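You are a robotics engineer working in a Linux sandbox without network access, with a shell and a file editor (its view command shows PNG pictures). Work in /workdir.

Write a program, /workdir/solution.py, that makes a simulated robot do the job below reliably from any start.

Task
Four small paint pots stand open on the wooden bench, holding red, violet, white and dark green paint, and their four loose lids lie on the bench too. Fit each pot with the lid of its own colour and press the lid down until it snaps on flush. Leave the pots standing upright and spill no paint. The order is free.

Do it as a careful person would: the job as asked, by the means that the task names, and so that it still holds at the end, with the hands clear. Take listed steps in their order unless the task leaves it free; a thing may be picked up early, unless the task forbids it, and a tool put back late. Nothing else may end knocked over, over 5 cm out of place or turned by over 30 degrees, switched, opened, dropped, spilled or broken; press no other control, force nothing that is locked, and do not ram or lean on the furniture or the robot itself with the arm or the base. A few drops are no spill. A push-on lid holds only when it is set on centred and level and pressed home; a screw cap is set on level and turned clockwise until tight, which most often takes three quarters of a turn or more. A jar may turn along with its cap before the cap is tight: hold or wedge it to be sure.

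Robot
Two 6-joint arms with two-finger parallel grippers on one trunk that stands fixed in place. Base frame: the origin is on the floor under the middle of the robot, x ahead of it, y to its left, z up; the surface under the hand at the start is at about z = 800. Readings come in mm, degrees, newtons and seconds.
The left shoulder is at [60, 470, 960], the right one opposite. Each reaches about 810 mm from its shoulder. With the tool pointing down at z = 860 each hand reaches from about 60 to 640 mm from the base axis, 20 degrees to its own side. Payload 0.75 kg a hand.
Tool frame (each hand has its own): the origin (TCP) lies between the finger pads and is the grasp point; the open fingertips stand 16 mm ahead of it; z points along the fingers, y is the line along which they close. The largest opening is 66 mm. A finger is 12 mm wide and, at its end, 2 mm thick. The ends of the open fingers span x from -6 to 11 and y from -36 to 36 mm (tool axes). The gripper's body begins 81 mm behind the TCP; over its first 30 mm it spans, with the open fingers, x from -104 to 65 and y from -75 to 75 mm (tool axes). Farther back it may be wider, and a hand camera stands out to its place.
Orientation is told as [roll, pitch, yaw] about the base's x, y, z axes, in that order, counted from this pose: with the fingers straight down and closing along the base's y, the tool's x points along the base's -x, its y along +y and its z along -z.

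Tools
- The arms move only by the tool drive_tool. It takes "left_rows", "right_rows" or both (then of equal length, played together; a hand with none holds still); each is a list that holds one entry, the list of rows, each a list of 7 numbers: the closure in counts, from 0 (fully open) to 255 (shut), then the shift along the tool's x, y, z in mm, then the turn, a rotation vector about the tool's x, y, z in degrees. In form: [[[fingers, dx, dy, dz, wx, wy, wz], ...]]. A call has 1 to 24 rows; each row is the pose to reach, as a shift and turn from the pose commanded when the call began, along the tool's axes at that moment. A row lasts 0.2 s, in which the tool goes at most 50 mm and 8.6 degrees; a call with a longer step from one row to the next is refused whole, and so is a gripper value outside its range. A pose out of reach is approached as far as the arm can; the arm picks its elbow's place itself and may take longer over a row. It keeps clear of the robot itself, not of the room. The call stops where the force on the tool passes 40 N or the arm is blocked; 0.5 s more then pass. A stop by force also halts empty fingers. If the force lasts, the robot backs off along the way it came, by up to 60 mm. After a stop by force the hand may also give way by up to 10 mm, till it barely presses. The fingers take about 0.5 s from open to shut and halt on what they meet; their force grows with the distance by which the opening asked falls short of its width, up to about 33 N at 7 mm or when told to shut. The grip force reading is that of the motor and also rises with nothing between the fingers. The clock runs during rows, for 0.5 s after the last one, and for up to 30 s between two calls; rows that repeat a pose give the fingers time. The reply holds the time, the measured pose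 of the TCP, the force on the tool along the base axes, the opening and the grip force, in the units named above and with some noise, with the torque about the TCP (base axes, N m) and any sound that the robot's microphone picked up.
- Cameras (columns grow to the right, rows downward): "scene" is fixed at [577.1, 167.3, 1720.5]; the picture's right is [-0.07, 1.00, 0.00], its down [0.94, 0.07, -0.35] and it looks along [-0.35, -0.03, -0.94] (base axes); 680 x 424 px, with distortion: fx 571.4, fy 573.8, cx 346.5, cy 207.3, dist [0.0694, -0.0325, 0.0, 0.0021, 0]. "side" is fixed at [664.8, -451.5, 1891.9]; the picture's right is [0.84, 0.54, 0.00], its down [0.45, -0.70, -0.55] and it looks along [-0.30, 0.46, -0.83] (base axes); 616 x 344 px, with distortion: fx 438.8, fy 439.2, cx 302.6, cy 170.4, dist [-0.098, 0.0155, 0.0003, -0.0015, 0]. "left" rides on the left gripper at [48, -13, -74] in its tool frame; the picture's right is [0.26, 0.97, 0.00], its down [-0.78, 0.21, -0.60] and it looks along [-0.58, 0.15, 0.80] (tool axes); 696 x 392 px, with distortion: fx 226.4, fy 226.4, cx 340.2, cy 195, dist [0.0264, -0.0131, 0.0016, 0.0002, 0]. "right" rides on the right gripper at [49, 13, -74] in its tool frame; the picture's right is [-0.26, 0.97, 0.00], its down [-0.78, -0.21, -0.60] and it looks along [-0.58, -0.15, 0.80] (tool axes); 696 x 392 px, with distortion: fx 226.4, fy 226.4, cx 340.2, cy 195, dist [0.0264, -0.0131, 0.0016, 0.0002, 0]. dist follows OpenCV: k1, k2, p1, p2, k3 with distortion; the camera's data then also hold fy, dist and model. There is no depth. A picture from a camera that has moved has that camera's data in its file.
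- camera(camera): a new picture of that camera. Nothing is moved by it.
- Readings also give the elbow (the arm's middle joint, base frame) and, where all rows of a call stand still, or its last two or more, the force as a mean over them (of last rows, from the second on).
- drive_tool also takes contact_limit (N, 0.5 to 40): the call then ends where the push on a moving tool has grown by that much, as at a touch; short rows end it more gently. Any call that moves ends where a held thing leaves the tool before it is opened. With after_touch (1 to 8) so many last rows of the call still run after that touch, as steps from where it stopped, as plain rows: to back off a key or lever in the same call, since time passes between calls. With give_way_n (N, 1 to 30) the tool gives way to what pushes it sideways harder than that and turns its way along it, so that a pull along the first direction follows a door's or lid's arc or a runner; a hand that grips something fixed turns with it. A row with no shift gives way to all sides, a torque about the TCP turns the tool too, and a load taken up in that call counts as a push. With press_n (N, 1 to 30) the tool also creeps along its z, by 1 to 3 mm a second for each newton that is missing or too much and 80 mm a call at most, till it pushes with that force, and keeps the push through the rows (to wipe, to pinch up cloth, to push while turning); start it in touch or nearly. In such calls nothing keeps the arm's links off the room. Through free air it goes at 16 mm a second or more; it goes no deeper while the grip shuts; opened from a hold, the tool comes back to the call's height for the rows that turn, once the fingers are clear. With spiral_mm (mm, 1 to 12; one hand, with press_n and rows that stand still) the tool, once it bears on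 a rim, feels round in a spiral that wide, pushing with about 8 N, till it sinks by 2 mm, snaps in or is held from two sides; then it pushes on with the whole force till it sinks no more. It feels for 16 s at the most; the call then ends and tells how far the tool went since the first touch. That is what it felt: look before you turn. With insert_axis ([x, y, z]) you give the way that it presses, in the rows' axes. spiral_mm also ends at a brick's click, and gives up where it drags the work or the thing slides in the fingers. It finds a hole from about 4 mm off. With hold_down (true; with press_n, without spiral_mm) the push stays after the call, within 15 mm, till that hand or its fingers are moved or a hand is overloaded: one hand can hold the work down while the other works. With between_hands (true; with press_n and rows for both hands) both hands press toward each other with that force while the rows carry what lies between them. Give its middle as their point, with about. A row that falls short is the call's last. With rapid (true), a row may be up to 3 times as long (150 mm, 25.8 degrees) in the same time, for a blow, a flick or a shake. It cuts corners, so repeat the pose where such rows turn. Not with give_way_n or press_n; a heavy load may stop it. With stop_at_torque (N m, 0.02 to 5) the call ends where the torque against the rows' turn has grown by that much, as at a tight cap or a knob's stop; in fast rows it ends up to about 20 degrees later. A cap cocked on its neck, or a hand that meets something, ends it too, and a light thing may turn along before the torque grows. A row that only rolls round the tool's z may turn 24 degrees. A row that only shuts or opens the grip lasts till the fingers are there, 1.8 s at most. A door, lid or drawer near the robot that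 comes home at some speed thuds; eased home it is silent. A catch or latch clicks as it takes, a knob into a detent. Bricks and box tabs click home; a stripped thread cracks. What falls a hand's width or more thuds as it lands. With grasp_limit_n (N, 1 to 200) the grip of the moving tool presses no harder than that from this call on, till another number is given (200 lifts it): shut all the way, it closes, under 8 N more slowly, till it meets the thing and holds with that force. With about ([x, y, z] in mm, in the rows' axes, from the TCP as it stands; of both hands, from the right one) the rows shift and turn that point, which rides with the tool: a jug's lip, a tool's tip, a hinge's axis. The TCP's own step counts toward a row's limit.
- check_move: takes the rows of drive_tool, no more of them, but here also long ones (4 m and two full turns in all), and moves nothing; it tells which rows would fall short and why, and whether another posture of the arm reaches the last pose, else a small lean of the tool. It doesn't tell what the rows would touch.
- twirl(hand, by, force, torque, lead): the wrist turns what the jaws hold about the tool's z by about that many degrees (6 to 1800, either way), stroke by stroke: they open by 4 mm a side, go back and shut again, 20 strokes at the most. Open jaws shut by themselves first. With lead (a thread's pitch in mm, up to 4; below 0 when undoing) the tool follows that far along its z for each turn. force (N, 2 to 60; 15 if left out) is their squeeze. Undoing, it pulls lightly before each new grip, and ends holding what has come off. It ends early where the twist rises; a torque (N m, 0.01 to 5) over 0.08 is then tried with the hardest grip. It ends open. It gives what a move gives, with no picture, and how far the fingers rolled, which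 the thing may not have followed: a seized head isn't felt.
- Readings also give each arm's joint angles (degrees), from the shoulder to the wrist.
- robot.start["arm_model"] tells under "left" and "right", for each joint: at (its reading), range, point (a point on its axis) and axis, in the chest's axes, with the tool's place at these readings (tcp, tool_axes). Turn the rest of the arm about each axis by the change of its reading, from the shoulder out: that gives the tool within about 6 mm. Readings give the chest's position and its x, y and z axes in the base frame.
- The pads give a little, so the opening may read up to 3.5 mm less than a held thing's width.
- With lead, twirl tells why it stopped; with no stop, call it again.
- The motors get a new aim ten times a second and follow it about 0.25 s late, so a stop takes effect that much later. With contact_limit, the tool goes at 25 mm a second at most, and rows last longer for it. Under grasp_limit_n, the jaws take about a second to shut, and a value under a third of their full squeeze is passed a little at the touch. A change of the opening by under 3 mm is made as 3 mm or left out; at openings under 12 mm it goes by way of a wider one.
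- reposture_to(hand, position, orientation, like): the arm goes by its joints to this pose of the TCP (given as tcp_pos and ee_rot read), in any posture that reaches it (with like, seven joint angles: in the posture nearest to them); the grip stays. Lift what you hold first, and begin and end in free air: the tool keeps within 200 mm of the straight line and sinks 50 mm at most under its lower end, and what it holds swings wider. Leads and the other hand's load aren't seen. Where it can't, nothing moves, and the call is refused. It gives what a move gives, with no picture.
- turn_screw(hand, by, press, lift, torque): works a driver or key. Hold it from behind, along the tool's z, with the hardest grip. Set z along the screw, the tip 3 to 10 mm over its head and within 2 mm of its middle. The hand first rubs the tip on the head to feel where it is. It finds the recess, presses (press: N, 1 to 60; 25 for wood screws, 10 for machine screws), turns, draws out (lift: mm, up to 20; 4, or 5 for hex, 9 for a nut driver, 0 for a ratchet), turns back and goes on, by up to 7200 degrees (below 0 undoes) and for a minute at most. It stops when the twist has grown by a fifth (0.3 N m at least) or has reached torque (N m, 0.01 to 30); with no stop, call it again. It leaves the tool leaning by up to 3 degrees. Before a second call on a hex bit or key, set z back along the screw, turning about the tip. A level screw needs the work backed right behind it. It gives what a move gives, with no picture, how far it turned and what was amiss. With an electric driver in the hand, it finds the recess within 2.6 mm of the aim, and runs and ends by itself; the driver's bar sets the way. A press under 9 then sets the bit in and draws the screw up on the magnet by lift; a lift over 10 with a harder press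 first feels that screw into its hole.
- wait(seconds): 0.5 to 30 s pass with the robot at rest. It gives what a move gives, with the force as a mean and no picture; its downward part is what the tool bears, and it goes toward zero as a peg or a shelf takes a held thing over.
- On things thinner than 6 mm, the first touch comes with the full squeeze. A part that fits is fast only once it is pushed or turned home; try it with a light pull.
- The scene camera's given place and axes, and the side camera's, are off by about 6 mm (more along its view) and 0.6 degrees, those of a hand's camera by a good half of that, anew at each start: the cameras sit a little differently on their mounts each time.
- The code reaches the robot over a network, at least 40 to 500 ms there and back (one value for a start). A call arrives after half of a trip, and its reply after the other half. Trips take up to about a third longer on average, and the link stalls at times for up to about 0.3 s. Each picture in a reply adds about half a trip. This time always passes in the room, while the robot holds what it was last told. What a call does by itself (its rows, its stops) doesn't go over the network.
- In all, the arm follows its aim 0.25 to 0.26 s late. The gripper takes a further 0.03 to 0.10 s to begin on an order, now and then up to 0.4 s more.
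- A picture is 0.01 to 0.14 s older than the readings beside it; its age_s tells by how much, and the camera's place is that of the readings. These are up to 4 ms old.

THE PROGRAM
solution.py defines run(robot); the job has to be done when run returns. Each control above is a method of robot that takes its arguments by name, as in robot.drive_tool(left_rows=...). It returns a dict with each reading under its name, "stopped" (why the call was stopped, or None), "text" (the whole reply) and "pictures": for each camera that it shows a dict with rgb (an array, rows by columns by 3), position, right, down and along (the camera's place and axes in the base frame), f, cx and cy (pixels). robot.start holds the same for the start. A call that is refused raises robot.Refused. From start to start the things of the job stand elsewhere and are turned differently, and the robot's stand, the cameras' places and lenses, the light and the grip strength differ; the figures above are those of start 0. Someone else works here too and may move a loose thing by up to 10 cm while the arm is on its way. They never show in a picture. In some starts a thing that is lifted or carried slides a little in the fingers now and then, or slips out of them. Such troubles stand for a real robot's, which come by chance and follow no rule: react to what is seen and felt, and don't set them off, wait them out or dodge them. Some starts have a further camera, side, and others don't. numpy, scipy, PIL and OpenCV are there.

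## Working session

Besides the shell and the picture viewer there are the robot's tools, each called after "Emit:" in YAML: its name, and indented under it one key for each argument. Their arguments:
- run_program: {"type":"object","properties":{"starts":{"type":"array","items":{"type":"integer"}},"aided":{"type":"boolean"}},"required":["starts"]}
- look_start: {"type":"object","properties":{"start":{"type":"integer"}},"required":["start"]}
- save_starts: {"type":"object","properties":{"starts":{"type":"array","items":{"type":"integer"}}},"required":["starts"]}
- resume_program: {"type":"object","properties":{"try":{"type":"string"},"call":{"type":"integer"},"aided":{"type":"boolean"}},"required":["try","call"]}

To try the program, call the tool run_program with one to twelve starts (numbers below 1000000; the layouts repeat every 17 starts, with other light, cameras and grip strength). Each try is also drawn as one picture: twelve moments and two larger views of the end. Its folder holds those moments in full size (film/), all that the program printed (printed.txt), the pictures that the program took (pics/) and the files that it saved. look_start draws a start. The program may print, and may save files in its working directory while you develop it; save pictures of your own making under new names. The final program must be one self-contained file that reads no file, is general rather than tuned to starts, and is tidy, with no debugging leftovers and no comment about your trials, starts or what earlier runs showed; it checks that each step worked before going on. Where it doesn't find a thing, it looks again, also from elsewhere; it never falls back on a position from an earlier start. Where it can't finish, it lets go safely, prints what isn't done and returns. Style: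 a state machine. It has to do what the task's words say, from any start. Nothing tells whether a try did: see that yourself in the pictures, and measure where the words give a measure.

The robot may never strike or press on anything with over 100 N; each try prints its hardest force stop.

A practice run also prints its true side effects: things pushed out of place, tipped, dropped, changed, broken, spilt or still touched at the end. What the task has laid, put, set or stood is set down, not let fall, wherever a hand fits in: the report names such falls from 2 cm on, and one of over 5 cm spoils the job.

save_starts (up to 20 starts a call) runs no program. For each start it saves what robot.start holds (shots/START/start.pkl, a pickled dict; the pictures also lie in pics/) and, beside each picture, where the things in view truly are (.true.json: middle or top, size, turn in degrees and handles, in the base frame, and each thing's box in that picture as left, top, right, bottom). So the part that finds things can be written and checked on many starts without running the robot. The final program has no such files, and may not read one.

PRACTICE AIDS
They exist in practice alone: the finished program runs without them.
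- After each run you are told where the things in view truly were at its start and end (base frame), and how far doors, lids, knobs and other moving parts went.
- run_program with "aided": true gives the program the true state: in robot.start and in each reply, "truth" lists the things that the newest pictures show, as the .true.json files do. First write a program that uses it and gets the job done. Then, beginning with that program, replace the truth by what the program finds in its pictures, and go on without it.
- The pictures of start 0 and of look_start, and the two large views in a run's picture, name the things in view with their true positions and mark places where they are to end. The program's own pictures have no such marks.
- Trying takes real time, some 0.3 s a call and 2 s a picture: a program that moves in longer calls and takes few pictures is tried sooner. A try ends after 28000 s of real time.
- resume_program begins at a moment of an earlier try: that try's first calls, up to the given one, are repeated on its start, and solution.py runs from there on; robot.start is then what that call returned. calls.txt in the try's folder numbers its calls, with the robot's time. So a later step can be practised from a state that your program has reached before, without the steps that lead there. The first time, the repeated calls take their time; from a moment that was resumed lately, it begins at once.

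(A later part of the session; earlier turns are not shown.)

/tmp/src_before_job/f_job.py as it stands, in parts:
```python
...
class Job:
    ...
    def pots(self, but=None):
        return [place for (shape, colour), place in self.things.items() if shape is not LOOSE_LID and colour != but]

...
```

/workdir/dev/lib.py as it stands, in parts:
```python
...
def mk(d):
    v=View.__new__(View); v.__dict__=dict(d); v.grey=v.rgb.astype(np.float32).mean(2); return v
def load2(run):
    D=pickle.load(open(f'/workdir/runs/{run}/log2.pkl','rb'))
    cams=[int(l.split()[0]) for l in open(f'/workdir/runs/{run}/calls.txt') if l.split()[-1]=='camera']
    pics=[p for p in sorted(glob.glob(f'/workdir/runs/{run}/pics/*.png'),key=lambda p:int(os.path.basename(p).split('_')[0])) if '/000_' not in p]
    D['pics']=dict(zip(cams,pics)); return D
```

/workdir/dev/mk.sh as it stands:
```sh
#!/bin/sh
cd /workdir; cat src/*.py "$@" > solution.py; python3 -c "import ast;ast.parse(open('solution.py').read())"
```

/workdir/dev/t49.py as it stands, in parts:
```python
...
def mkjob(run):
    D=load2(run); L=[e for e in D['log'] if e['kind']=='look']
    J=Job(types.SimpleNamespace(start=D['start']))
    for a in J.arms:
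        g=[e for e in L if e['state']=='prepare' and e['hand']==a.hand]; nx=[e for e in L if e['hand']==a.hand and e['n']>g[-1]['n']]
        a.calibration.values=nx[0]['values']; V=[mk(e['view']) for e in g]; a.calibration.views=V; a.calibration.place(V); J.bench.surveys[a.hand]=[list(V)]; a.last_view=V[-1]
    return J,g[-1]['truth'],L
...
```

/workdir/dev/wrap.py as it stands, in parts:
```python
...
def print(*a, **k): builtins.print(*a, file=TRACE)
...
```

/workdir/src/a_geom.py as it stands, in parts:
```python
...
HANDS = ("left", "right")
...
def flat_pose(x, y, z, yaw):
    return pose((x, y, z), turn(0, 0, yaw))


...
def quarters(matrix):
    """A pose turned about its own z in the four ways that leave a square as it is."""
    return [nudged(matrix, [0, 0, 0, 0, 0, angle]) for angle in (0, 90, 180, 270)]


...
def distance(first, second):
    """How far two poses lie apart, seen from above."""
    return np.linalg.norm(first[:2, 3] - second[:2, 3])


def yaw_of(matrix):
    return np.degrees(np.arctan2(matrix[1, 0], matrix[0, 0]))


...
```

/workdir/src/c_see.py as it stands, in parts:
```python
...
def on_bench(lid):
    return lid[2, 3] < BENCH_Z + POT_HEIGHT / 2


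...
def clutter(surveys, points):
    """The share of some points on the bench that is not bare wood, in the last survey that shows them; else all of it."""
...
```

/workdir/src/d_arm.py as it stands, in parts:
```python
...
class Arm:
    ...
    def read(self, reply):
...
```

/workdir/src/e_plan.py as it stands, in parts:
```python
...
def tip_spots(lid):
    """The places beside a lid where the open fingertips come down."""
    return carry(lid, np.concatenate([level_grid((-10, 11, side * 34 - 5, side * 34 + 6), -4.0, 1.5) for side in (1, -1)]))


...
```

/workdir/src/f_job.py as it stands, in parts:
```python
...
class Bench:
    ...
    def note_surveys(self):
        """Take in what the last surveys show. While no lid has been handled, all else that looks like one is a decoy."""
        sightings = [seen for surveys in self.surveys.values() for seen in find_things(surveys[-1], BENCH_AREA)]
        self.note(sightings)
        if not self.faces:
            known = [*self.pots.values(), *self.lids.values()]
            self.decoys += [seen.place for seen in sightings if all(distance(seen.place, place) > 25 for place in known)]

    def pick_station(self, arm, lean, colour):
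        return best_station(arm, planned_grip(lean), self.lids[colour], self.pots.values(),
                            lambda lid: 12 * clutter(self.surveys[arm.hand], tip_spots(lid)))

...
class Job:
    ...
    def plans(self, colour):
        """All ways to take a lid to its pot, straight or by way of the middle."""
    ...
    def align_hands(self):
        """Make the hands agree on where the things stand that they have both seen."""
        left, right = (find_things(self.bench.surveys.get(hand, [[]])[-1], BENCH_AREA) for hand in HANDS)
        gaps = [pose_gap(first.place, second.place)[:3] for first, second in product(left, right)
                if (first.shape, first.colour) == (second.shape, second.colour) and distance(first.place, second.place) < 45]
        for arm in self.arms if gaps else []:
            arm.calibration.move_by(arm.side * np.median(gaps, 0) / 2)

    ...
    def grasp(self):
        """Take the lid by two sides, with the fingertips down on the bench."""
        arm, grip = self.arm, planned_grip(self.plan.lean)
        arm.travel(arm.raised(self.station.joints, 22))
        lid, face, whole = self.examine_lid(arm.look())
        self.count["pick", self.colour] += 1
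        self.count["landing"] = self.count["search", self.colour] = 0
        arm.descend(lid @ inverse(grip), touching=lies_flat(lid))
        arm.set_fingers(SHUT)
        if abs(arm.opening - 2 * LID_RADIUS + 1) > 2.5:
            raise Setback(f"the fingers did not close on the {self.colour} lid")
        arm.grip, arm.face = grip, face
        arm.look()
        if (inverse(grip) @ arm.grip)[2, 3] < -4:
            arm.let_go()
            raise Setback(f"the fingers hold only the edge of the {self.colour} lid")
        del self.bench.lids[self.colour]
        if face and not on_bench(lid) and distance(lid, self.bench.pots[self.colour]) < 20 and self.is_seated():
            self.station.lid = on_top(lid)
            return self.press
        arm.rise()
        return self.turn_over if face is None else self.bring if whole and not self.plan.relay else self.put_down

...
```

Emit:
run_program:
  starts: [109,110,111,112,113,114,115,116,117,118,119,121]

```text
start 109: the program ran to its end; ended at 561 s after 299 calls; force stops 1, the hardest at 40 N; side effects: none; picture: runs/031_start109/film.png
truly, at the start (base frame, mm): red paint pot middle [412.0, 343.0, 830.0], turned -63.0 degrees; violet paint pot middle [490.0, 149.0, 830.0], turned 89.0 degrees; white paint pot middle [518.0, 74.0, 830.0], turned 113.0 degrees; dark green paint pot middle [524.0, -12.0, 830.0], turned -141.0 degrees; white pot lid middle [420.0, -90.0, 804.0], turned -90.0 degrees; dark green pot lid middle [420.0, 30.0, 804.0], turned -90.0 degrees; red pot lid middle [419.0, 150.0, 804.0], turned -91.0 degrees; violet pot lid middle [420.0, 270.0, 804.0], turned -90.0 degrees; fine brush middle [454.0, 189.0, 803.0], turned -96.0 degrees; agate burnisher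 middle [568.0, -210.0, 806.0], turned 90.0 degrees; varnish brush middle [597.0, -223.0, 806.0], turned 90.0 degrees; finished olive panel middle [665.0, -15.0, 809.0], turned -92.0 degrees; bole brush middle [625.0, -220.0, 805.0], turned 90.0 degrees
truly, at the end (base frame, mm): red paint pot middle [411.0, 343.0, 830.0], turned -63.0 degrees; violet paint pot middle [489.0, 150.0, 830.0], turned 89.0 degrees; white paint pot middle [517.0, 76.0, 830.0], turned 113.0 degrees; dark green paint pot middle [522.0, -9.0, 830.0], turned -141.0 degrees; red pot lid middle [411.0, 343.0, 860.0], turned -153.0 degrees; fine brush middle [454.0, 189.0, 803.0], turned -96.0 degrees; violet pot lid middle [489.0, 150.0, 860.0], turned 89.0 degrees; water mister trigger middle [625.0, -604.0, 980.0], turned to -0.0 degrees (shut 0.0, open 20.0); sanding block middle [620.0, -390.0, 815.0], turned 0.0 degrees; sponge middle [620.0, -470.0, 816.0]
truly, parts that move: water mister trigger turns from 0 (shut) to 20 (open) degrees: -0 at the start, -0 to -0 on the way, -0 at the end; gilding drawer slides from 0 (shut) to 340 (open) mm: 0 at the start, 0 to 0 on the way, 0 at the end; brush drawer slides from 0 (shut) to 340 (open) mm: 0 at the start, 0 to 0 on the way, 0 at the end; card drawer slides from 0 (shut) to 340 (open) mm: 0 at the start, 0 to 0 on the way, 0 at the end; light box power button slides from 0 (shut) to 2 (open) mm: -0 at the start, -0 to -0 on the way, -0 at the end
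4 flush;

start 110: the program ran to its end; ended at 613 s after 314 calls; force stops 0; side effects: none; picture: runs/031_start110/film.png
truly, at the start (base frame, mm): red paint pot middle [418.0, 313.0, 830.0], turned 10.0 degrees; violet paint pot middle [445.0, 109.0, 830.0], turned -170.0 degrees; white paint pot middle [445.0, -135.0, 830.0], turned 80.0 degrees; dark green paint pot middle [436.0, -213.0, 830.0], turned -117.0 degrees; white pot lid middle [370.0, -140.0, 804.0], turned -90.0 degrees; dark green pot lid middle [370.0, -20.0, 804.0], turned -90.0 degrees; fine brush middle [410.0, 61.0, 803.0], turned 4.0 degrees; red pot lid middle [370.0, 100.0, 804.0], turned -90.0 degrees; violet pot lid middle [370.0, 220.0, 804.0], turned -90.0 degrees; agate burnisher middle [518.0, -260.0, 806.0], turned 90.0 degrees; finished olive panel middle [615.0, -65.0, 809.0], turned -92.0 degrees; varnish brush middle [547.0, -273.0, 806.0], turned 90.0 degrees; bole brush middle [575.0, -270.0, 805.0], turned 90.0 degrees; gilded panel middle [615.0, 75.0, 809.0], turned -89.0 degrees; flat gesso brush middle [625.0, -270.0, 808.0], turned 90.0 degrees; gessoed panel middle [615.0, 215.0, 809.0], turned -91.0 degrees
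truly, at the end (base frame, mm): red paint pot middle [418.0, 313.0, 830.0], turned 10.0 degrees; violet paint pot middle [445.0, 109.0, 830.0], turned -170.0 degrees; white paint pot middle [445.0, -135.0, 830.0], turned 81.0 degrees; dark green paint pot middle [436.0, -213.0, 830.0], turned -117.0 degrees; red pot lid middle [418.0, 313.0, 860.0], turned -80.0 degrees; dark green pot lid middle [436.0, -213.0, 860.0], turned -117.0 degrees; white pot lid middle [445.0, -135.0, 860.0], turned -9.0 degrees; agate burnisher middle [518.0, -260.0, 806.0], turned 90.0 degrees; sanding block middle [570.0, -440.0, 815.0], turned 0.0 degrees; water mister trigger middle [575.0, -654.0, 980.0], turned to -0.0 degrees (shut 0.0, open 20.0); sponge middle [570.0, -520.0, 816.0]; violet pot lid middle [445.0, 109.0, 860.0], turned -171.0 degrees; varnish brush middle [547.0, -273.0, 806.0], turned 90.0 degrees; bole brush middle [575.0, -270.0, 805.0], turned 90.0 degrees; bare lime panel middle [615.0, 355.0, 809.0], turned -88.0 degrees; drying rack middle [630.0, 570.0, 850.0], turned -90.0 degrees
truly, parts that move: water mister trigger turns from 0 (shut) to 20 (open) degrees: -0 at the start, -0 to -0 on the way, -0 at the end; light box power button slides from 0 (shut) to 2 (open) mm: -0 at the start, -0 to -0 on the way, -0 at the end
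4 flush; set_on: the lid has slipped out of the fingers

start 111: the program ran to its end; ended at 573 s after 271 calls; force stops 0; side effects: none; picture: runs/031_start111/film.png
truly, at the start (base frame, mm): red paint pot middle [476.0, 273.0, 830.0], turned -91.0 degrees; violet paint pot middle [454.0, 7.0, 830.0], turned 25.0 degrees; white paint pot middle [471.0, -159.0, 830.0], turned 17.0 degrees; dark green paint pot middle [391.0, -272.0, 830.0], turned -1.0 degrees; violet pot lid middle [370.0, 170.0, 804.0], turned -90.0 degrees; red pot lid middle [369.0, 50.0, 804.0], turned -90.0 degrees; white pot lid middle [370.0, -190.0, 804.0], turned -90.0 degrees; fine brush middle [481.0, 67.0, 803.0], turned -156.0 degrees; dark green pot lid middle [370.0, -70.0, 804.0], turned -90.0 degrees; gessoed panel middle [615.0, 165.0, 809.0], turned -91.0 degrees; agate burnisher middle [518.0, -310.0, 806.0], turned 90.0 degrees; gilded panel middle [615.0, 25.0, 809.0], turned -89.0 degrees; varnish brush middle [547.0, -323.0, 806.0], turned 90.0 degrees; bole brush middle [575.0, -320.0, 805.0], turned 90.0 degrees; finished olive panel middle [615.0, -115.0, 809.0], turned -92.0 degrees; bare lime panel middle [615.0, 305.0, 809.0], turned -88.0 degrees
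truly, at the end (base frame, mm): red paint pot middle [477.0, 273.0, 830.0], turned -92.0 degrees; violet paint pot middle [452.0, 8.0, 830.0], turned 24.0 degrees; white paint pot middle [471.0, -159.0, 830.0], turned 17.0 degrees; dark green paint pot middle [391.0, -272.0, 830.0], turned -1.0 degrees; dark green pot lid middle [391.0, -272.0, 860.0], turned 178.0 degrees; red pot lid middle [477.0, 273.0, 860.0], turned -91.0 degrees; agate burnisher middle [518.0, -310.0, 806.0], turned 90.0 degrees; white pot lid middle [471.0, -159.0, 860.0], turned 17.0 degrees; varnish brush middle [547.0, -323.0, 806.0], turned 90.0 degrees; sanding block middle [570.0, -490.0, 815.0], turned 0.0 degrees; bole brush middle [575.0, -320.0, 805.0], turned 90.0 degrees; sponge middle [570.0, -570.0, 816.0]; drying rack middle [630.0, 520.0, 850.0], turned -90.0 degrees; water mister trigger middle [575.0, -704.0, 980.0], turned to -0.0 degrees (shut 0.0, open 20.0)
truly, parts that move: water mister trigger turns from 0 (shut) to 20 (open) degrees: -0 at the start, -0 to -0 on the way, -0 at the end; light box power button slides from 0 (shut) to 2 (open) mm: -0 at the start, -0 to -0 on the way, -0 at the end
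4 flush;

start 112: the simulator could not run this start; take another

start 113: the program ran to its end; ended at 555 s after 282 calls; force stops 0; side effects: none; picture: runs/031_start113/film.png
truly, at the start (base frame, mm): red paint pot middle [467.0, 351.0, 830.0], turned 93.0 degrees; violet paint pot middle [464.0, 119.0, 830.0], turned -12.0 degrees; white paint pot middle [461.0, -26.0, 830.0], turned 89.0 degrees; dark green paint pot middle [370.0, -181.0, 830.0], turned -152.0 degrees; white pot lid middle [370.0, -90.0, 804.0], turned -90.0 degrees; dark green pot lid middle [370.0, 30.0, 804.0], turned -90.0 degrees; red pot lid middle [370.0, 150.0, 804.0], turned -90.0 degrees; violet pot lid middle [370.0, 270.0, 804.0], turned -90.0 degrees; agate burnisher middle [518.0, -210.0, 806.0], turned 90.0 degrees; varnish brush middle [547.0, -223.0, 806.0], turned 90.0 degrees; fine brush middle [519.0, 147.0, 817.0], turned 158.0 degrees; finished olive panel middle [615.0, -15.0, 809.0], turned -92.0 degrees; bole brush middle [575.0, -220.0, 805.0], turned 90.0 degrees; flat gesso brush middle [625.0, -220.0, 808.0], turned 90.0 degrees; gilded panel middle [615.0, 125.0, 809.0], turned -89.0 degrees; gesso lid middle [725.0, -140.0, 858.0], turned -90.0 degrees
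truly, at the end (base frame, mm): red paint pot middle [467.0, 351.0, 830.0], turned 93.0 degrees; violet paint pot middle [464.0, 119.0, 830.0], turned -12.0 degrees; white paint pot middle [461.0, -27.0, 830.0], turned 89.0 degrees; dark green paint pot middle [370.0, -181.0, 830.0], turned -153.0 degrees; red pot lid middle [467.0, 351.0, 860.0], turned -87.0 degrees; dark green pot lid middle [370.0, -181.0, 860.0], turned -62.0 degrees; water mister trigger middle [575.0, -604.0, 980.0], turned to -0.0 degrees (shut 0.0, open 20.0); sanding block middle [570.0, -390.0, 815.0], turned 0.0 degrees; sponge middle [570.0, -470.0, 816.0]; violet pot lid middle [464.0, 119.0, 860.0], turned -11.0 degrees; agate burnisher middle [518.0, -210.0, 806.0], turned 90.0 degrees; water mister middle [575.0, -635.0, 912.0], turned -90.0 degrees; varnish brush middle [547.0, -223.0, 806.0], turned 90.0 degrees; teaspoon middle [565.0, -535.0, 807.0], turned 0.0 degrees; bare lime panel middle [615.0, 405.0, 809.0], turned -88.0 degrees; stirring stick middle [515.0, -660.0, 802.0], turned -90.0 degrees
truly, parts that move: water mister trigger turns from 0 (shut) to 20 (open) degrees: -0 at the start, -0 to -0 on the way, -0 at the end; light box power button slides from 0 (shut) to 2 (open) mm: -0 at the start, -0 to -0 on the way, -0 at the end; gilding drawer slides from 0 (shut) to 340 (open) mm: 0 at the start, 0 to 0 on the way, 0 at the end; card drawer slides from 0 (shut) to 340 (open) mm: 0 at the start, 0 to 0 on the way, 0 at the end
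4 flush;

start 114: the simulator could not run this start; take another

start 115: the simulator could not run this start; take another

start 116: the program ran to its end; ended at 506 s after 281 calls; force stops 0; side effects: none; picture: runs/031_start116/film.png
truly, at the start (base frame, mm): red paint pot middle [464.0, 234.0, 830.0], turned 130.0 degrees; violet paint pot middle [470.0, 83.0, 830.0], turned 88.0 degrees; white paint pot middle [451.0, -40.0, 830.0], turned 66.0 degrees; dark green paint pot middle [457.0, -271.0, 830.0], turned -70.0 degrees; violet pot lid middle [370.0, 220.0, 804.0], turned -90.0 degrees; red pot lid middle [370.0, 100.0, 804.0], turned -90.0 degrees; white pot lid middle [370.0, -140.0, 804.0], turned -90.0 degrees; fine brush middle [431.0, 127.0, 803.0], turned -89.0 degrees; dark green pot lid middle [370.0, -20.0, 804.0], turned -90.0 degrees; gessoed panel middle [615.0, 215.0, 809.0], turned -91.0 degrees; agate burnisher middle [518.0, -260.0, 806.0], turned 90.0 degrees; gilded panel middle [615.0, 75.0, 809.0], turned -89.0 degrees; varnish brush middle [547.0, -273.0, 806.0], turned 90.0 degrees; gilding drawer middle [469.0, 107.0, 670.0], slid to 0.0 (shut 0.0, open 340.0)
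truly, at the end (base frame, mm): red paint pot middle [462.0, 235.0, 830.0], turned 129.0 degrees; violet paint pot middle [469.0, 84.0, 830.0], turned 88.0 degrees; white paint pot middle [450.0, -42.0, 830.0], turned 66.0 degrees; dark green paint pot middle [457.0, -271.0, 830.0], turned -70.0 degrees; dark green pot lid middle [457.0, -271.0, 860.0], turned -70.0 degrees; red pot lid middle [462.0, 235.0, 860.0], turned -140.0 degrees; agate burnisher middle [518.0, -260.0, 806.0], turned 90.0 degrees; sanding block middle [570.0, -440.0, 815.0], turned 0.0 degrees; water mister trigger middle [575.0, -654.0, 980.0], turned to -0.0 degrees (shut 0.0, open 20.0); varnish brush middle [547.0, -273.0, 806.0], turned 90.0 degrees; sponge middle [570.0, -520.0, 816.0]; fine brush middle [431.0, 127.0, 803.0], turned -89.0 degrees; bole brush middle [575.0, -270.0, 805.0], turned 90.0 degrees; bare lime panel middle [615.0, 355.0, 809.0], turned -88.0 degrees; violet pot lid middle [469.0, 84.0, 860.0], turned -93.0 degrees; drying rack middle [630.0, 570.0, 850.0], turned -90.0 degrees
truly, parts that move: gilding drawer slides from 0 (shut) to 340 (open) mm: 0 at the start, 0 to 0 on the way, 0 at the end; brush drawer slides from 0 (shut) to 340 (open) mm: 0 at the start, 0 to 0 on the way, 0 at the end; water mister trigger turns from 0 (shut) to 20 (open) degrees: -0 at the start, -0 to -0 on the way, -0 at the end; light box power button slides from 0 (shut) to 2 (open) mm: -0 at the start, -0 to -0 on the way, -0 at the end; card drawer slides from 0 (shut) to 340 (open) mm: 0 at the start, 0 to 0 on the way, 0 at the end
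4 flush;

start 117: the simulator could not run this start; take another

start 118: the simulator could not run this start; take another

start 119: the program ran to its end; ended at 591 s after 298 calls; force stops 0; side effects: none; picture: runs/031_start119/film.png
truly, at the start (base frame, mm): red paint pot middle [411.0, 381.0, 830.0], turned -137.0 degrees; violet paint pot middle [467.0, 197.0, 830.0], turned 81.0 degrees; white paint pot middle [472.0, 10.0, 830.0], turned 154.0 degrees; dark green paint pot middle [460.0, -117.0, 830.0], turned -94.0 degrees; white pot lid middle [370.0, -90.0, 804.0], turned -90.0 degrees; violet pot lid middle [370.0, 270.0, 804.0], turned -90.0 degrees; fine brush middle [436.0, 242.0, 803.0], turned -105.0 degrees; dark green pot lid middle [370.0, 30.0, 804.0], turned -90.0 degrees; red pot lid middle [370.0, 150.0, 804.0], turned -90.0 degrees; agate burnisher middle [518.0, -210.0, 806.0], turned 90.0 degrees; varnish brush middle [547.0, -223.0, 806.0], turned 90.0 degrees; gessoed panel middle [615.0, 265.0, 809.0], turned -91.0 degrees; bole brush middle [575.0, -220.0, 805.0], turned 90.0 degrees; finished olive panel middle [615.0, -15.0, 809.0], turned -92.0 degrees; gilded panel middle [615.0, 125.0, 809.0], turned -89.0 degrees; bare lime panel middle [615.0, 405.0, 809.0], turned -88.0 degrees
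truly, at the end (base frame, mm): red paint pot middle [411.0, 381.0, 830.0], turned -137.0 degrees; violet paint pot middle [467.0, 197.0, 830.0], turned 81.0 degrees; white paint pot middle [470.0, 11.0, 830.0], turned 154.0 degrees; dark green paint pot middle [461.0, -117.0, 830.0], turned -94.0 degrees; red pot lid middle [411.0, 381.0, 860.0], turned -138.0 degrees; fine brush middle [436.0, 242.0, 803.0], turned -105.0 degrees; violet pot lid middle [467.0, 197.0, 860.0], turned -9.0 degrees; water mister trigger middle [575.0, -604.0, 980.0], turned to -0.0 degrees (shut 0.0, open 20.0); sanding block middle [570.0, -390.0, 815.0], turned 0.0 degrees; sponge middle [570.0, -470.0, 816.0]; dark green pot lid middle [461.0, -117.0, 860.0], turned -94.0 degrees; agate burnisher middle [518.0, -210.0, 806.0], turned 90.0 degrees; water mister middle [575.0, -635.0, 912.0], turned -90.0 degrees; teaspoon middle [565.0, -535.0, 807.0], turned 0.0 degrees; varnish brush middle [547.0, -223.0, 806.0], turned 90.0 degrees; stirring stick middle [515.0, -660.0, 802.0], turned -90.0 degrees
truly, parts that move: water mister trigger turns from 0 (shut) to 20 (open) degrees: -0 at the start, -0 to -0 on the way, -0 at the end; light box power button slides from 0 (shut) to 2 (open) mm: -0 at the start, -0 to -0 on the way, -0 at the end
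4 flush;

start 121: the program ran to its end; ended at 1034 s after 456 calls; force stops 1, the hardest at 40 N; side effects: none; picture: runs/031_start121/film.png
truly, at the start (base frame, mm): red paint pot middle [466.0, 331.0, 830.0], turned 89.0 degrees; violet paint pot middle [453.0, 77.0, 830.0], turned -90.0 degrees; white paint pot middle [451.0, -81.0, 830.0], turned 18.0 degrees; dark green paint pot middle [423.0, -256.0, 830.0], turned -3.0 degrees; white pot lid middle [370.0, -140.0, 804.0], turned -90.0 degrees; dark green pot lid middle [370.0, -20.0, 804.0], turned -90.0 degrees; violet pot lid middle [370.0, 220.0, 804.0], turned -90.0 degrees; red pot lid middle [370.0, 100.0, 804.0], turned -90.0 degrees; fine brush middle [490.0, 34.0, 803.0], turned 85.0 degrees; agate burnisher middle [518.0, -260.0, 806.0], turned 90.0 degrees; varnish brush middle [547.0, -273.0, 806.0], turned 90.0 degrees; gessoed panel middle [615.0, 215.0, 809.0], turned -91.0 degrees; finished olive panel middle [615.0, -65.0, 809.0], turned -92.0 degrees; bole brush middle [575.0, -270.0, 805.0], turned 90.0 degrees; bare lime panel middle [615.0, 355.0, 809.0], turned -88.0 degrees; gilded panel middle [615.0, 75.0, 809.0], turned -89.0 degrees
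truly, at the end (base frame, mm): red paint pot middle [466.0, 332.0, 830.0], turned 89.0 degrees; violet paint pot middle [459.0, 81.0, 830.0], turned -96.0 degrees; white paint pot middle [450.0, -82.0, 830.0], turned 19.0 degrees; dark green paint pot middle [421.0, -257.0, 830.0], turned -3.0 degrees; red pot lid middle [466.0, 332.0, 860.0], turned -90.0 degrees; dark green pot lid middle [421.0, -257.0, 860.0], turned -93.0 degrees; agate burnisher middle [518.0, -260.0, 806.0], turned 90.0 degrees; sanding block middle [570.0, -440.0, 815.0], turned 0.0 degrees; sponge middle [570.0, -520.0, 816.0]; varnish brush middle [547.0, -273.0, 806.0], turned 90.0 degrees; bole brush middle [575.0, -270.0, 805.0], turned 90.0 degrees; violet pot lid middle [459.0, 81.0, 860.0], turned -96.0 degrees; white pot lid middle [450.0, -82.0, 860.0], turned -71.0 degrees; bare lime panel middle [615.0, 355.0, 809.0], turned -88.0 degrees
truly, parts that move: water mister trigger turns from 0 (shut) to 20 (open) degrees: -0 at the start, -0 to -0 on the way, -0 at the end; light box power button slides from 0 (shut) to 2 (open) mm: -0 at the start, -0 to -0 on the way, -0 at the end
4 flush; set_on: the lid has slipped out of the fingers; press: the lid has slipped out of the fingers
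```

```bash
cd /workdir; for r in runs/031_*; do echo $r $(grep -c "heard.*snap" $r/trace.txt) $(grep -c "sits flush" $r/trace.txt) $(tail -1 $r/trace.txt | cut -c1-200); done; grep -n "violet" runs/031_start121/trace.txt | cut -c1-130 | head -60
```

```text
runs/031_start109 4 4 calls 299 real 1178 {('relay', 'red'): 0, ('pick', 'red'): 1, ('relay', 'violet'): 0, ('pick', 'violet'): 1, ('relay', 'dark green'): 0, ('pick', 'dark green'): 1, ('relay', 'white'): 1, ('pick', 'whi
runs/031_start110 4 4 calls 314 real 1247 {('relay', 'dark green'): 0, ('pick', 'dark green'): 1, ('relay', 'white'): 0, ('pick', 'white'): 1, ('relay', 'violet'): 0, ('pick', 'violet'): 1, ('relay', 'red'): 0, ('pick', 'r
runs/031_start111 4 4 calls 271 real 1191 {('relay', 'dark green'): 0, ('pick', 'dark green'): 1, ('relay', 'white'): 0, ('pick', 'white'): 1, ('relay', 'red'): 0, ('pick', 'red'): 1, ('relay', 'violet'): 0, ('pick', 'viol
runs/031_start113 4 4 calls 282 real 1151 {('relay', 'violet'): 0, ('pick', 'violet'): 1, ('relay', 'red'): 0, ('pick', 'red'): 1, ('relay', 'dark green'): 1, ('pick', 'dark green'): 2, ('relay', 'white'): 0, ('pick', 'whi
runs/031_start116 4 4 calls 281 real 1108 {('relay', 'white'): 0, ('pick', 'white'): 1, ('relay', 'dark green'): 0, ('pick', 'dark green'): 1, ('relay', 'violet'): 0, ('pick', 'violet'): 1, ('relay', 'red'): 0, ('pick', 'r
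runs/031_start119 4 4 calls 298 real 1221 {('relay', 'violet'): 0, ('pick', 'violet'): 1, ('relay', 'red'): 0, ('pick', 'red'): 1, ('relay', 'white'): 0, ('pick', 'white'): 1, ('relay', 'dark green'): 1, ('pick', 'dark gre
runs/031_start121 4 4 calls 456 real 2144 {('relay', 'dark green'): 0, ('pick', 'dark green'): 1, ('relay', 'white'): 0, ('pick', 'white'): 1, ('relay', 'violet'): 1, ('pick', 'violet'): 4, 'setback': 2, 'search': 2, ('rel
69:[178] find_pot violet left (0, 0.4, '') 
71:[187] find_lid violet left (0, 0.4, '') 
72:[193] grasp violet left (0, 0.4, '') c0.2 q[ 39.  23. 107.  -2.  50. -50.]
78:[203] bring violet left (0, 0.4, '') 
81:[206] set_on violet left (0, 0.4, '') c0.7 q[ 46.  48.  50.  -2.  83. -44.]
84:[207] recover violet left (0, 0.4, '') 
85:[208] choose violet left (0, 0.4, '') 
86:[208] search violet left (0, 0.4, '') 
89:[239] choose violet right (0, 0.4, '') 
90:[239] find_lid violet right (42, 6.9, '') 
91:[245] grasp violet right (42, 6.9, '') c5.5 q[ 58.  43.  70. -27.  30.  43.]
98:[256] press violet right (42, 6.9, '') 
109:[269] recover violet right (42, 6.9, '') 
110:[271] choose violet right (42, 6.9, '') 
111:[271] search violet right (42, 6.9, '') 
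114:[314] choose violet left (42, 6.9, '') 
145:[364] find_lid violet right (-12, 11.0, 'RELAY') 
146:[371] grasp violet right (-12, 11.0, 'RELAY') c5.5 q[ 48.  57.  45.  12.  73. 116.]
154:[381] turn_over violet right (-12, 11.0, 'RELAY') 
166:[400] put_down violet left (-12, 11.0, 'RELAY') 
169:[405] choose violet left (-12, 11.0, 'RELAY') 
170:[405] find_pot violet left (8, 0.4, '') 
172:[414] find_lid violet left (8, 0.4, '') 
173:[420] grasp violet left (8, 0.4, '') c0.0 q[ 59.  43.  72.   2.  59. -25.]
181:[431] bring violet left (8, 0.4, '') 
184:[434] set_on violet left (8, 0.4, '') c0.0 q[46. 44. 59. -7. 73. 41.]
189:[443] press violet left (8, 0.4, '') 
196:[451] release violet left (8, 0.4, '') 
197:[453] check violet left (8, 0.4, '') 
200:The violet lid sits flush on its pot.
201:[455] choose violet left (8, 0.4, '') 
203:calls 456 real 2144 {('relay', 'dark green'): 0, ('pick', 'dark green'): 1, ('relay', 'white'): 0, ('pick', 'white'): 1, ('rel
```

```bash
cd /workdir; sed -n 81,116p runs/031_start121/trace.txt | cut -c1-200; sed -n 145,169p runs/031_start121/trace.txt | cut -c1-200; cat dev/t37.py
```

```text
[206] set_on violet left (0, 0.4, '') c0.7 q[ 46.  48.  50.  -2.  83. -44.]
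      STOP 207 stopped in row 12 (left hand): the held thing left the tool; the commanded pose is now the measured one
set_on: the lid has slipped out of the fingers
[207] recover violet left (0, 0.4, '') 
[208] choose violet left (0, 0.4, '') 
[208] search violet left (0, 0.4, '') 
     seen lid10/whi[447, -85]0.71 lid10/vio[450, 58]0.69 pot3/red[470, 328]0.72 lid3/red[369, 97]0.65 lid10/dar[418, -258]0.89 lid10/whi[448, -84]0.84 lid10/vio[450, 56]0.60
     pots {'red': [470, 328], 'vio': [450, 78], 'whi': [448, -84], 'dar': [418, -258]} lids {'red': [369, 97, 807], 'vio': [450, 58, 863]}
[239] choose violet right (0, 0.4, '') 
[239] find_lid violet right (42, 6.9, '') 
[245] grasp violet right (42, 6.9, '') c5.5 q[ 58.  43.  70. -27.  30.  43.]
    look 249  w65.6 [] 
    recognise [0.33, 0.24, 0.18, 0.3] None
    measure [456.46  64.62 862.39] gap [ 6.46  6.62 -0.61  0.18 -0.12  6.69]
      share 0.64
    reach right 3 calls [ 0.42  0.2   0.32 -0.14 -0.17  0.19] [ 56.  44.  68. -17.  27.  27.]
    look 256 lid-goal [ 7.5   9.27  0.26  1.78 -3.4   5.83] grip [ 2.5  1.   1.1 -0.9 -3.4 -1. ] w52.5 [0.39, 0.72] 
[256] press violet right (42, 6.9, '') 
    bear 8 F[-1.7 -3.4  7.5] moved [-0.5  -0.71  0.1 ] dq [ 0.01 -0.08 -0.02  0.15  0.41 -0.11]
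    look 259 lid-goal [-0.61  1.09  0.82  1.43 -3.12 -1.45] grip [ 0.7  1.4  1.8 -1.2 -3.1 -1.4] w52.5 [0.75, 0.75] 
    bear 14 F[-0.8  1.5  8.5] moved [-0.7 -1.1 -0.1] dq [ 0.05 -0.1   0.03 -0.09  0.52  0.51]
    look 262 lid-goal [-2.39 -0.42  1.08  1.38 -3.22 -1.73] grip [-0.7  1.6  2.3 -1.4 -3.4 -1.5] w52.5 [0.77, 0.77] 
    bear 20 F[ 7.6 11.5 13.8] moved [-1.2 -1.8 -0.3] dq [ 0.03 -0.28  0.41 -0.06  0.28  0.64]
    look 265 lid-goal [-3.44 -1.58  1.33  1.63 -3.37 -1.98] grip [-1.2  1.7  2.6 -1.4 -3.6 -1.6] w52.5 [0.76, 0.76] 
    bear 26 F[-1.2 -1.4 16.2] moved [-2.09 -3.11 -0.7 ] dq [ 0.13 -0.41  0.58 -0.52  0.71  0.85]
    look 268 lid-goal [-4.54 -2.59  1.61  1.75 -4.   -1.99] grip [-1.5  1.8  3.2 -1.4 -4.5 -1.6] w52.5 [0.79, 0.78] 
      STOP 269 stopped in row 5 (right hand): the force on the tool passed its limit at 40 N (the readings are from after the stop); the commanded pose is now the measured one
press: the lid has slipped out of the fingers
[269] recover violet right (42, 6.9, '') 
[271] choose violet right (42, 6.9, '') 
[271] search violet right (42, 6.9, '') 
     seen pot3/vio[462, 77]0.85 pot3/red[468, 327]0.73 lid3/whi[426, -3]0.76 lid10/whi[447, -85]0.43 lid3/red[369, 97]0.68 lid10/dar[418, -258]0.81 lid10/whi[448, -84]0.79 pot3/vio[462, 78]0.60 lid3/w
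     pots {'red': [468, 327], 'vio': [462, 77], 'whi': [448, -84], 'dar': [418, -258]} lids {'red': [369, 97, 807], 'vio': [426, -3, 807]}
[314] choose violet left (42, 6.9, '') 
[314] find_pot red left (0, 0.8, '') 
    measure [468.   327.01 859.73] gap [ 1.    0.01  0.13 -0.   -0.   -0.8 ]
[364] find_lid violet right (-12, 11.0, 'RELAY') 
[371] grasp violet right (-12, 11.0, 'RELAY') c5.5 q[ 48.  57.  45.  12.  73. 116.]
    look 375  w65.9 [] 
    recognise [0.17, 0.22, 0.09, 0.16] None
    measure [427.62  -1.79 806.34] gap [ 0.62 -0.79 -0.66  0.02  0.03 -2.08]
      share 0.95
      UNDERSIDE
    bear 0 F[-18.1 -19.9   2.7] moved [-0.79  1.09  4.65] dq [ 0.21 -0.28 -0.37 -0.29  0.57  0.54]
    look 380 lid-goal [ 0.81  1.03 -0.1  -0.25  0.01 -2.19] grip [0. 0. 0. 0. 0. 0.] w52.8 [] 
[381] turn_over violet right (-12, 11.0, 'RELAY') 
    look 387  w65.6 [] 
    recognise [0.19, 0.19, 0.64, 0.24] [-1.7   0.22  0.66 -1.36  0.17 -1.64]
    reach left 1 calls [ 0.76  0.11 -0.7   0.26 -0.01 -0.  ] [ 34.  27. 109. 104.  78.  42.]
    look 390  w65.6 [] 
    recognise [0.2, 0.2, 0.64, 0.26] [ 0.04 -0.11  0.26  0.43 -0.02 -0.51]
    reach left 1 calls [ 0.21  0.48 -0.94  0.26  0.15  0.07] [ 36.  28. 107. 105.  76.  43.]
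    look 393  w65.6 [] 
    recognise [0.19, 0.2, 0.64, 0.25] [ 0.04  0.25 -0.03  0.19 -0.15  0.63]
    reach left 1 calls [ 1.06  0.53  0.12  0.13 -0.09  0.06] [ 38.  29. 106. 106.  74.  43.]
    reach right 1 calls [-0.93  0.98 -0.69 -0.31 -0.16  0.63] [ 39.  21. 118. 121.  66. -52.]
    look 400 lid-goal [-91.8   17.39 183.71  -7.94 110.25 106.75] grip [ 0.7  0.3  1.4  0.9 10.1  0.1] w52.8 [0.53, 0.54] 
[400] put_down violet left (-12, 11.0, 'RELAY') 
     bare (array([335.,   0.]), np.float64(0.2)) left 8
    bear 0 F[ 3.3 -7.5  1.1] moved [ 0.07 -1.26  3.6 ] dq [ 0.05 -0.29 -0.16  0.03  0.14  0.13]
[405] choose violet left (-12, 11.0, 'RELAY') 
from lib import *
ims=[]
for a in sys.argv[1:]:
    run,ns=a.split(':'); D=load2(run); L={e['n']:e for e in D['log'] if e['kind']=='look'}
    for n in map(int,ns.split(',')):
        e=L[n]; im=e['view']['rgb'].copy(); cv2.putText(im,f'{run} {n}',(5,15),0,0.5,(0,255,255)); ims.append(im)
grid(ims,2)
```

```bash
cd /workdir/dev; python - <<'E'
from lib import *
D=load2('031_start121'); print([(e['n'],e['state']) for e in D['log'] if e['kind']=='look' and 200<e['n']<270])
E
python t37.py 031_start121:241,244,249,256,268,206 2>&1 | tail -1
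```

```text
[(202, 'grasp'), (206, 'bring'), (211, 'search'), (214, 'search'), (217, 'search'), (220, 'search'), (223, 'search'), (227, 'search'), (230, 'search'), (233, 'search'), (236, 'search'), (239, 'search'), (242, 'find_lid'), (245, 'find_lid'), (249, 'grasp'), (256, 'grasp'), (259, 'press'), (262, 'press'), (265, 'press'), (268, 'press')]
KeyError: 241
```

```bash
cd /workdir/dev; python t37.py 031_start121:242,245,249,256,268,206 2>&1 | tail -1
```

```text
(no output)
```

View /tmp/c.png

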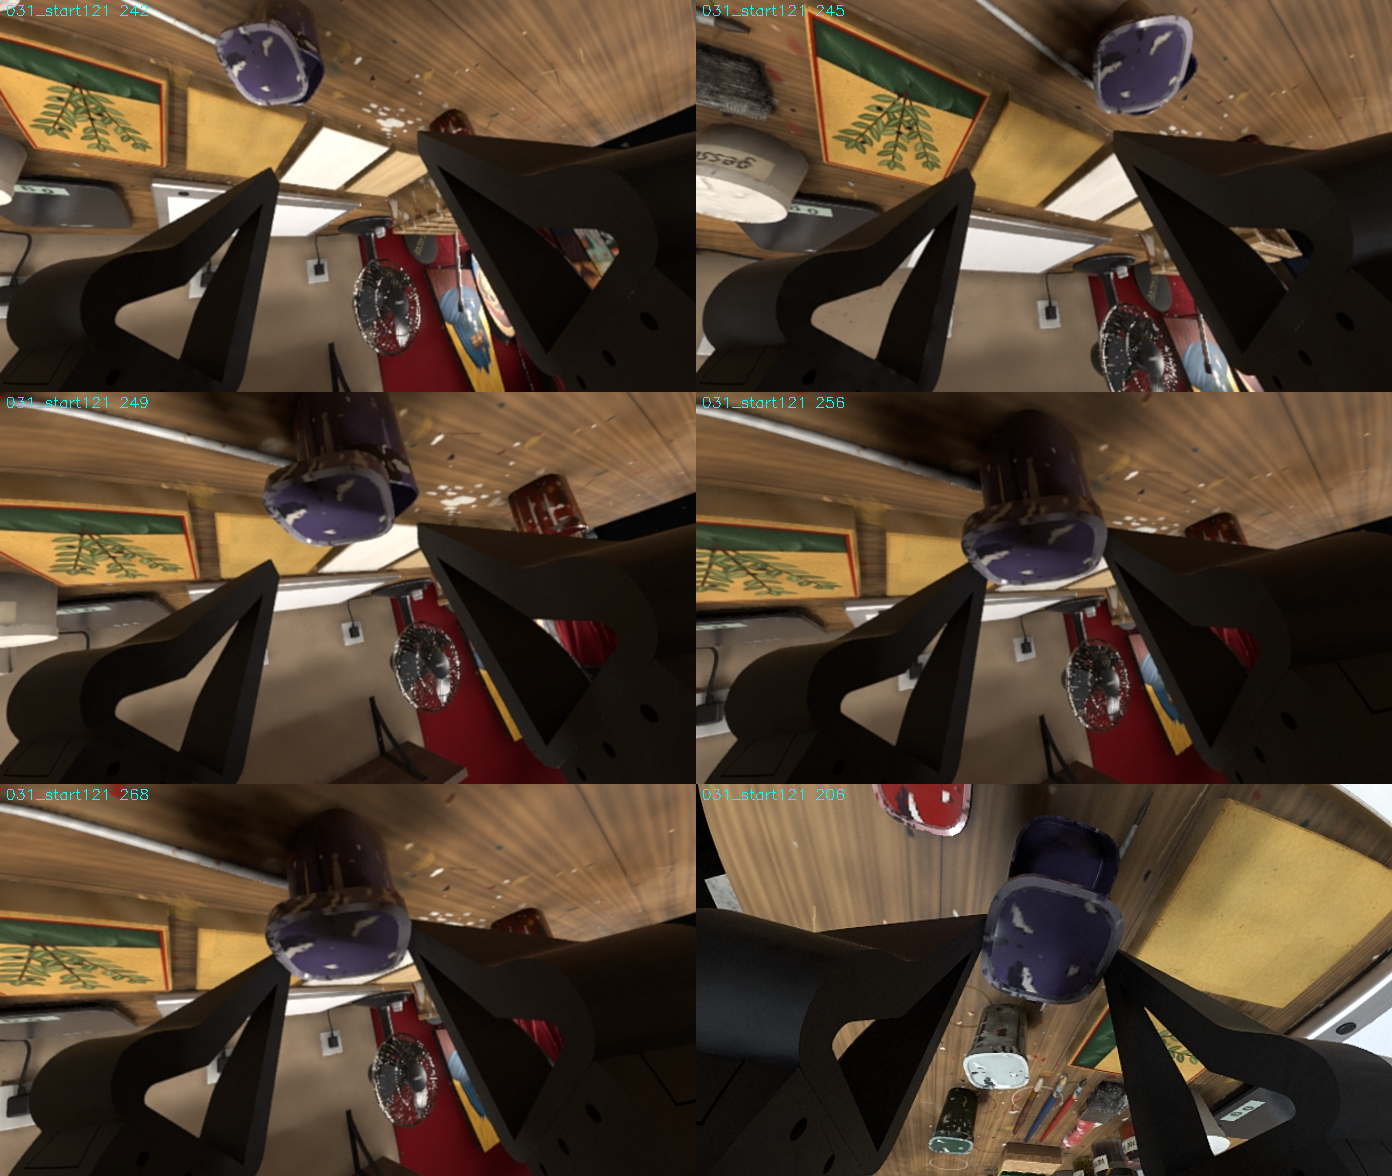

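```bash
cd /workdir/dev; cat > t58.py <<'E'
from t49 import *
J,T,L=mkjob('031_start121'); J.align_hands(); J.bench.note_surveys()
S=[e for e in L if e['state']=='search' and e['n']<240]
for h in HANDS: J.bench.surveys[h].append([mk(e['view']) for e in S if e['hand']==h])
J.bench.pots['violet']=flat_pose(450,78,859.6,0); J.bench.lids={'violet':flat_pose(450,58,863,0)}; J.count['violet','left',0]=1
print([(round(float(p.cost),1),p.arm.hand,p.lean,p.relay) for p in sorted(J.plans('violet'),key=lambda p:p.cost)[:5]])
print([[round(float(clutter(J.bench.surveys[h],tip_spots(q))),2) for q in quarters(J.bench.lids['violet'])] for h in HANDS])
E
python t58.py
cd ..; python - <<'E'
def sub(f,a,b):
    s=open(f).read(); assert s.count(a)==1,(a,s.count(a)); open(f,'w').write(s.replace(a,b))
f='src/f_job.py'
sub(f,"lambda lid: 12 * clutter(self.surveys[arm.hand], tip_spots(lid)))","lambda lid: 12 * clutter(self.surveys[arm.hand], tip_spots(lid)) if on_bench(lid) else 0.0)")
sub(f,"distance(lid, self.bench.pots[self.colour]) < 20 and","distance(lid, self.bench.pots[self.colour]) < 10 and")
E
cd dev; python t58.py; grep -l "lid10/.*" ../runs/02[0-9]_*/trace.txt | wc -l; grep -B12 "^\[[0-9]*\] press" ../runs/02[0-9]_*/trace.txt | grep -A12 "\] grasp" | grep -B12 "\] press" | grep -v "set_on" | grep "measure \[.* 8[56]" | cut -c1-160 | head -20
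```

```text
[(0.5, 'left', 8, False), (1.0, 'left', 16, False), (1.7, 'left', 24, False), (2.2, 'left', 0, False), (2.6, 'left', 30, False)]
[[0.69, 0.0, 0.7, 0.0], [0.7, 0.25, 0.67, 0.25]]
[(0.5, 'left', 8, False), (1.0, 'left', 16, False), (1.7, 'left', 24, False), (2.2, 'left', 0, False), (2.6, 'left', 30, False)]
[[0.69, 0.0, 0.7, 0.0], [0.7, 0.25, 0.67, 0.25]]
12
```

```bash
cd /workdir/dev; cat > t58.py <<'E'
from t49 import *
J,T,L=mkjob('031_start121'); J.align_hands(); J.bench.note_surveys()
S=[e for e in L if e['state']=='search' and e['n']<240]
for h in HANDS: J.bench.surveys[h].append([mk(e['view']) for e in S if e['hand']==h])
g=[e for e in L if e['n']==242][0]['goal']; p=[e for e in L if e['n']==206][0]['pot']; print(g[:3,3],yaw_of(g),p[:3,3],yaw_of(p))
J.bench.pots['violet']=p; J.bench.lids={'violet':g}; J.count['violet','left',0]=1
print([(round(float(p.cost),1),p.arm.hand,p.lean,p.relay) for p in sorted(J.plans('violet'),key=lambda p:p.cost)[:5]])
print([[round(float(clutter(J.bench.surveys[h],tip_spots(q))),2) for q in quarters(J.bench.lids['violet'])] for h in HANDS])
E
python t58.py;  grep -h -A6 "\] grasp" ../runs/02[0-9]_*/trace.txt ../runs/03*/trace.txt | grep "measure \[.* 8[5-7][0-9]\.[0-9]* *\]" | cut -c1-160 | head -20
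```

```text
[450.  58. 863.] 44.999999999999986 [452.35  73.61 859.96] -1.0513911747343516
[(0.4, 'left', 8, False), (0.9, 'left', 16, False), (1.5, 'left', 24, False), (2.1, 'left', 30, False), (2.5, 'left', 0, False)]
[[0.32, 0.4, 0.33, 0.4], [0.27, 0.51, 0.28, 0.52]]
    measure [456.46  64.62 862.39] gap [ 6.46  6.62 -0.61  0.18 -0.12  6.69]
```

```bash
cd /workdir; sh dev/mk.sh dev/wrap.py
```

```text
(no output)
```

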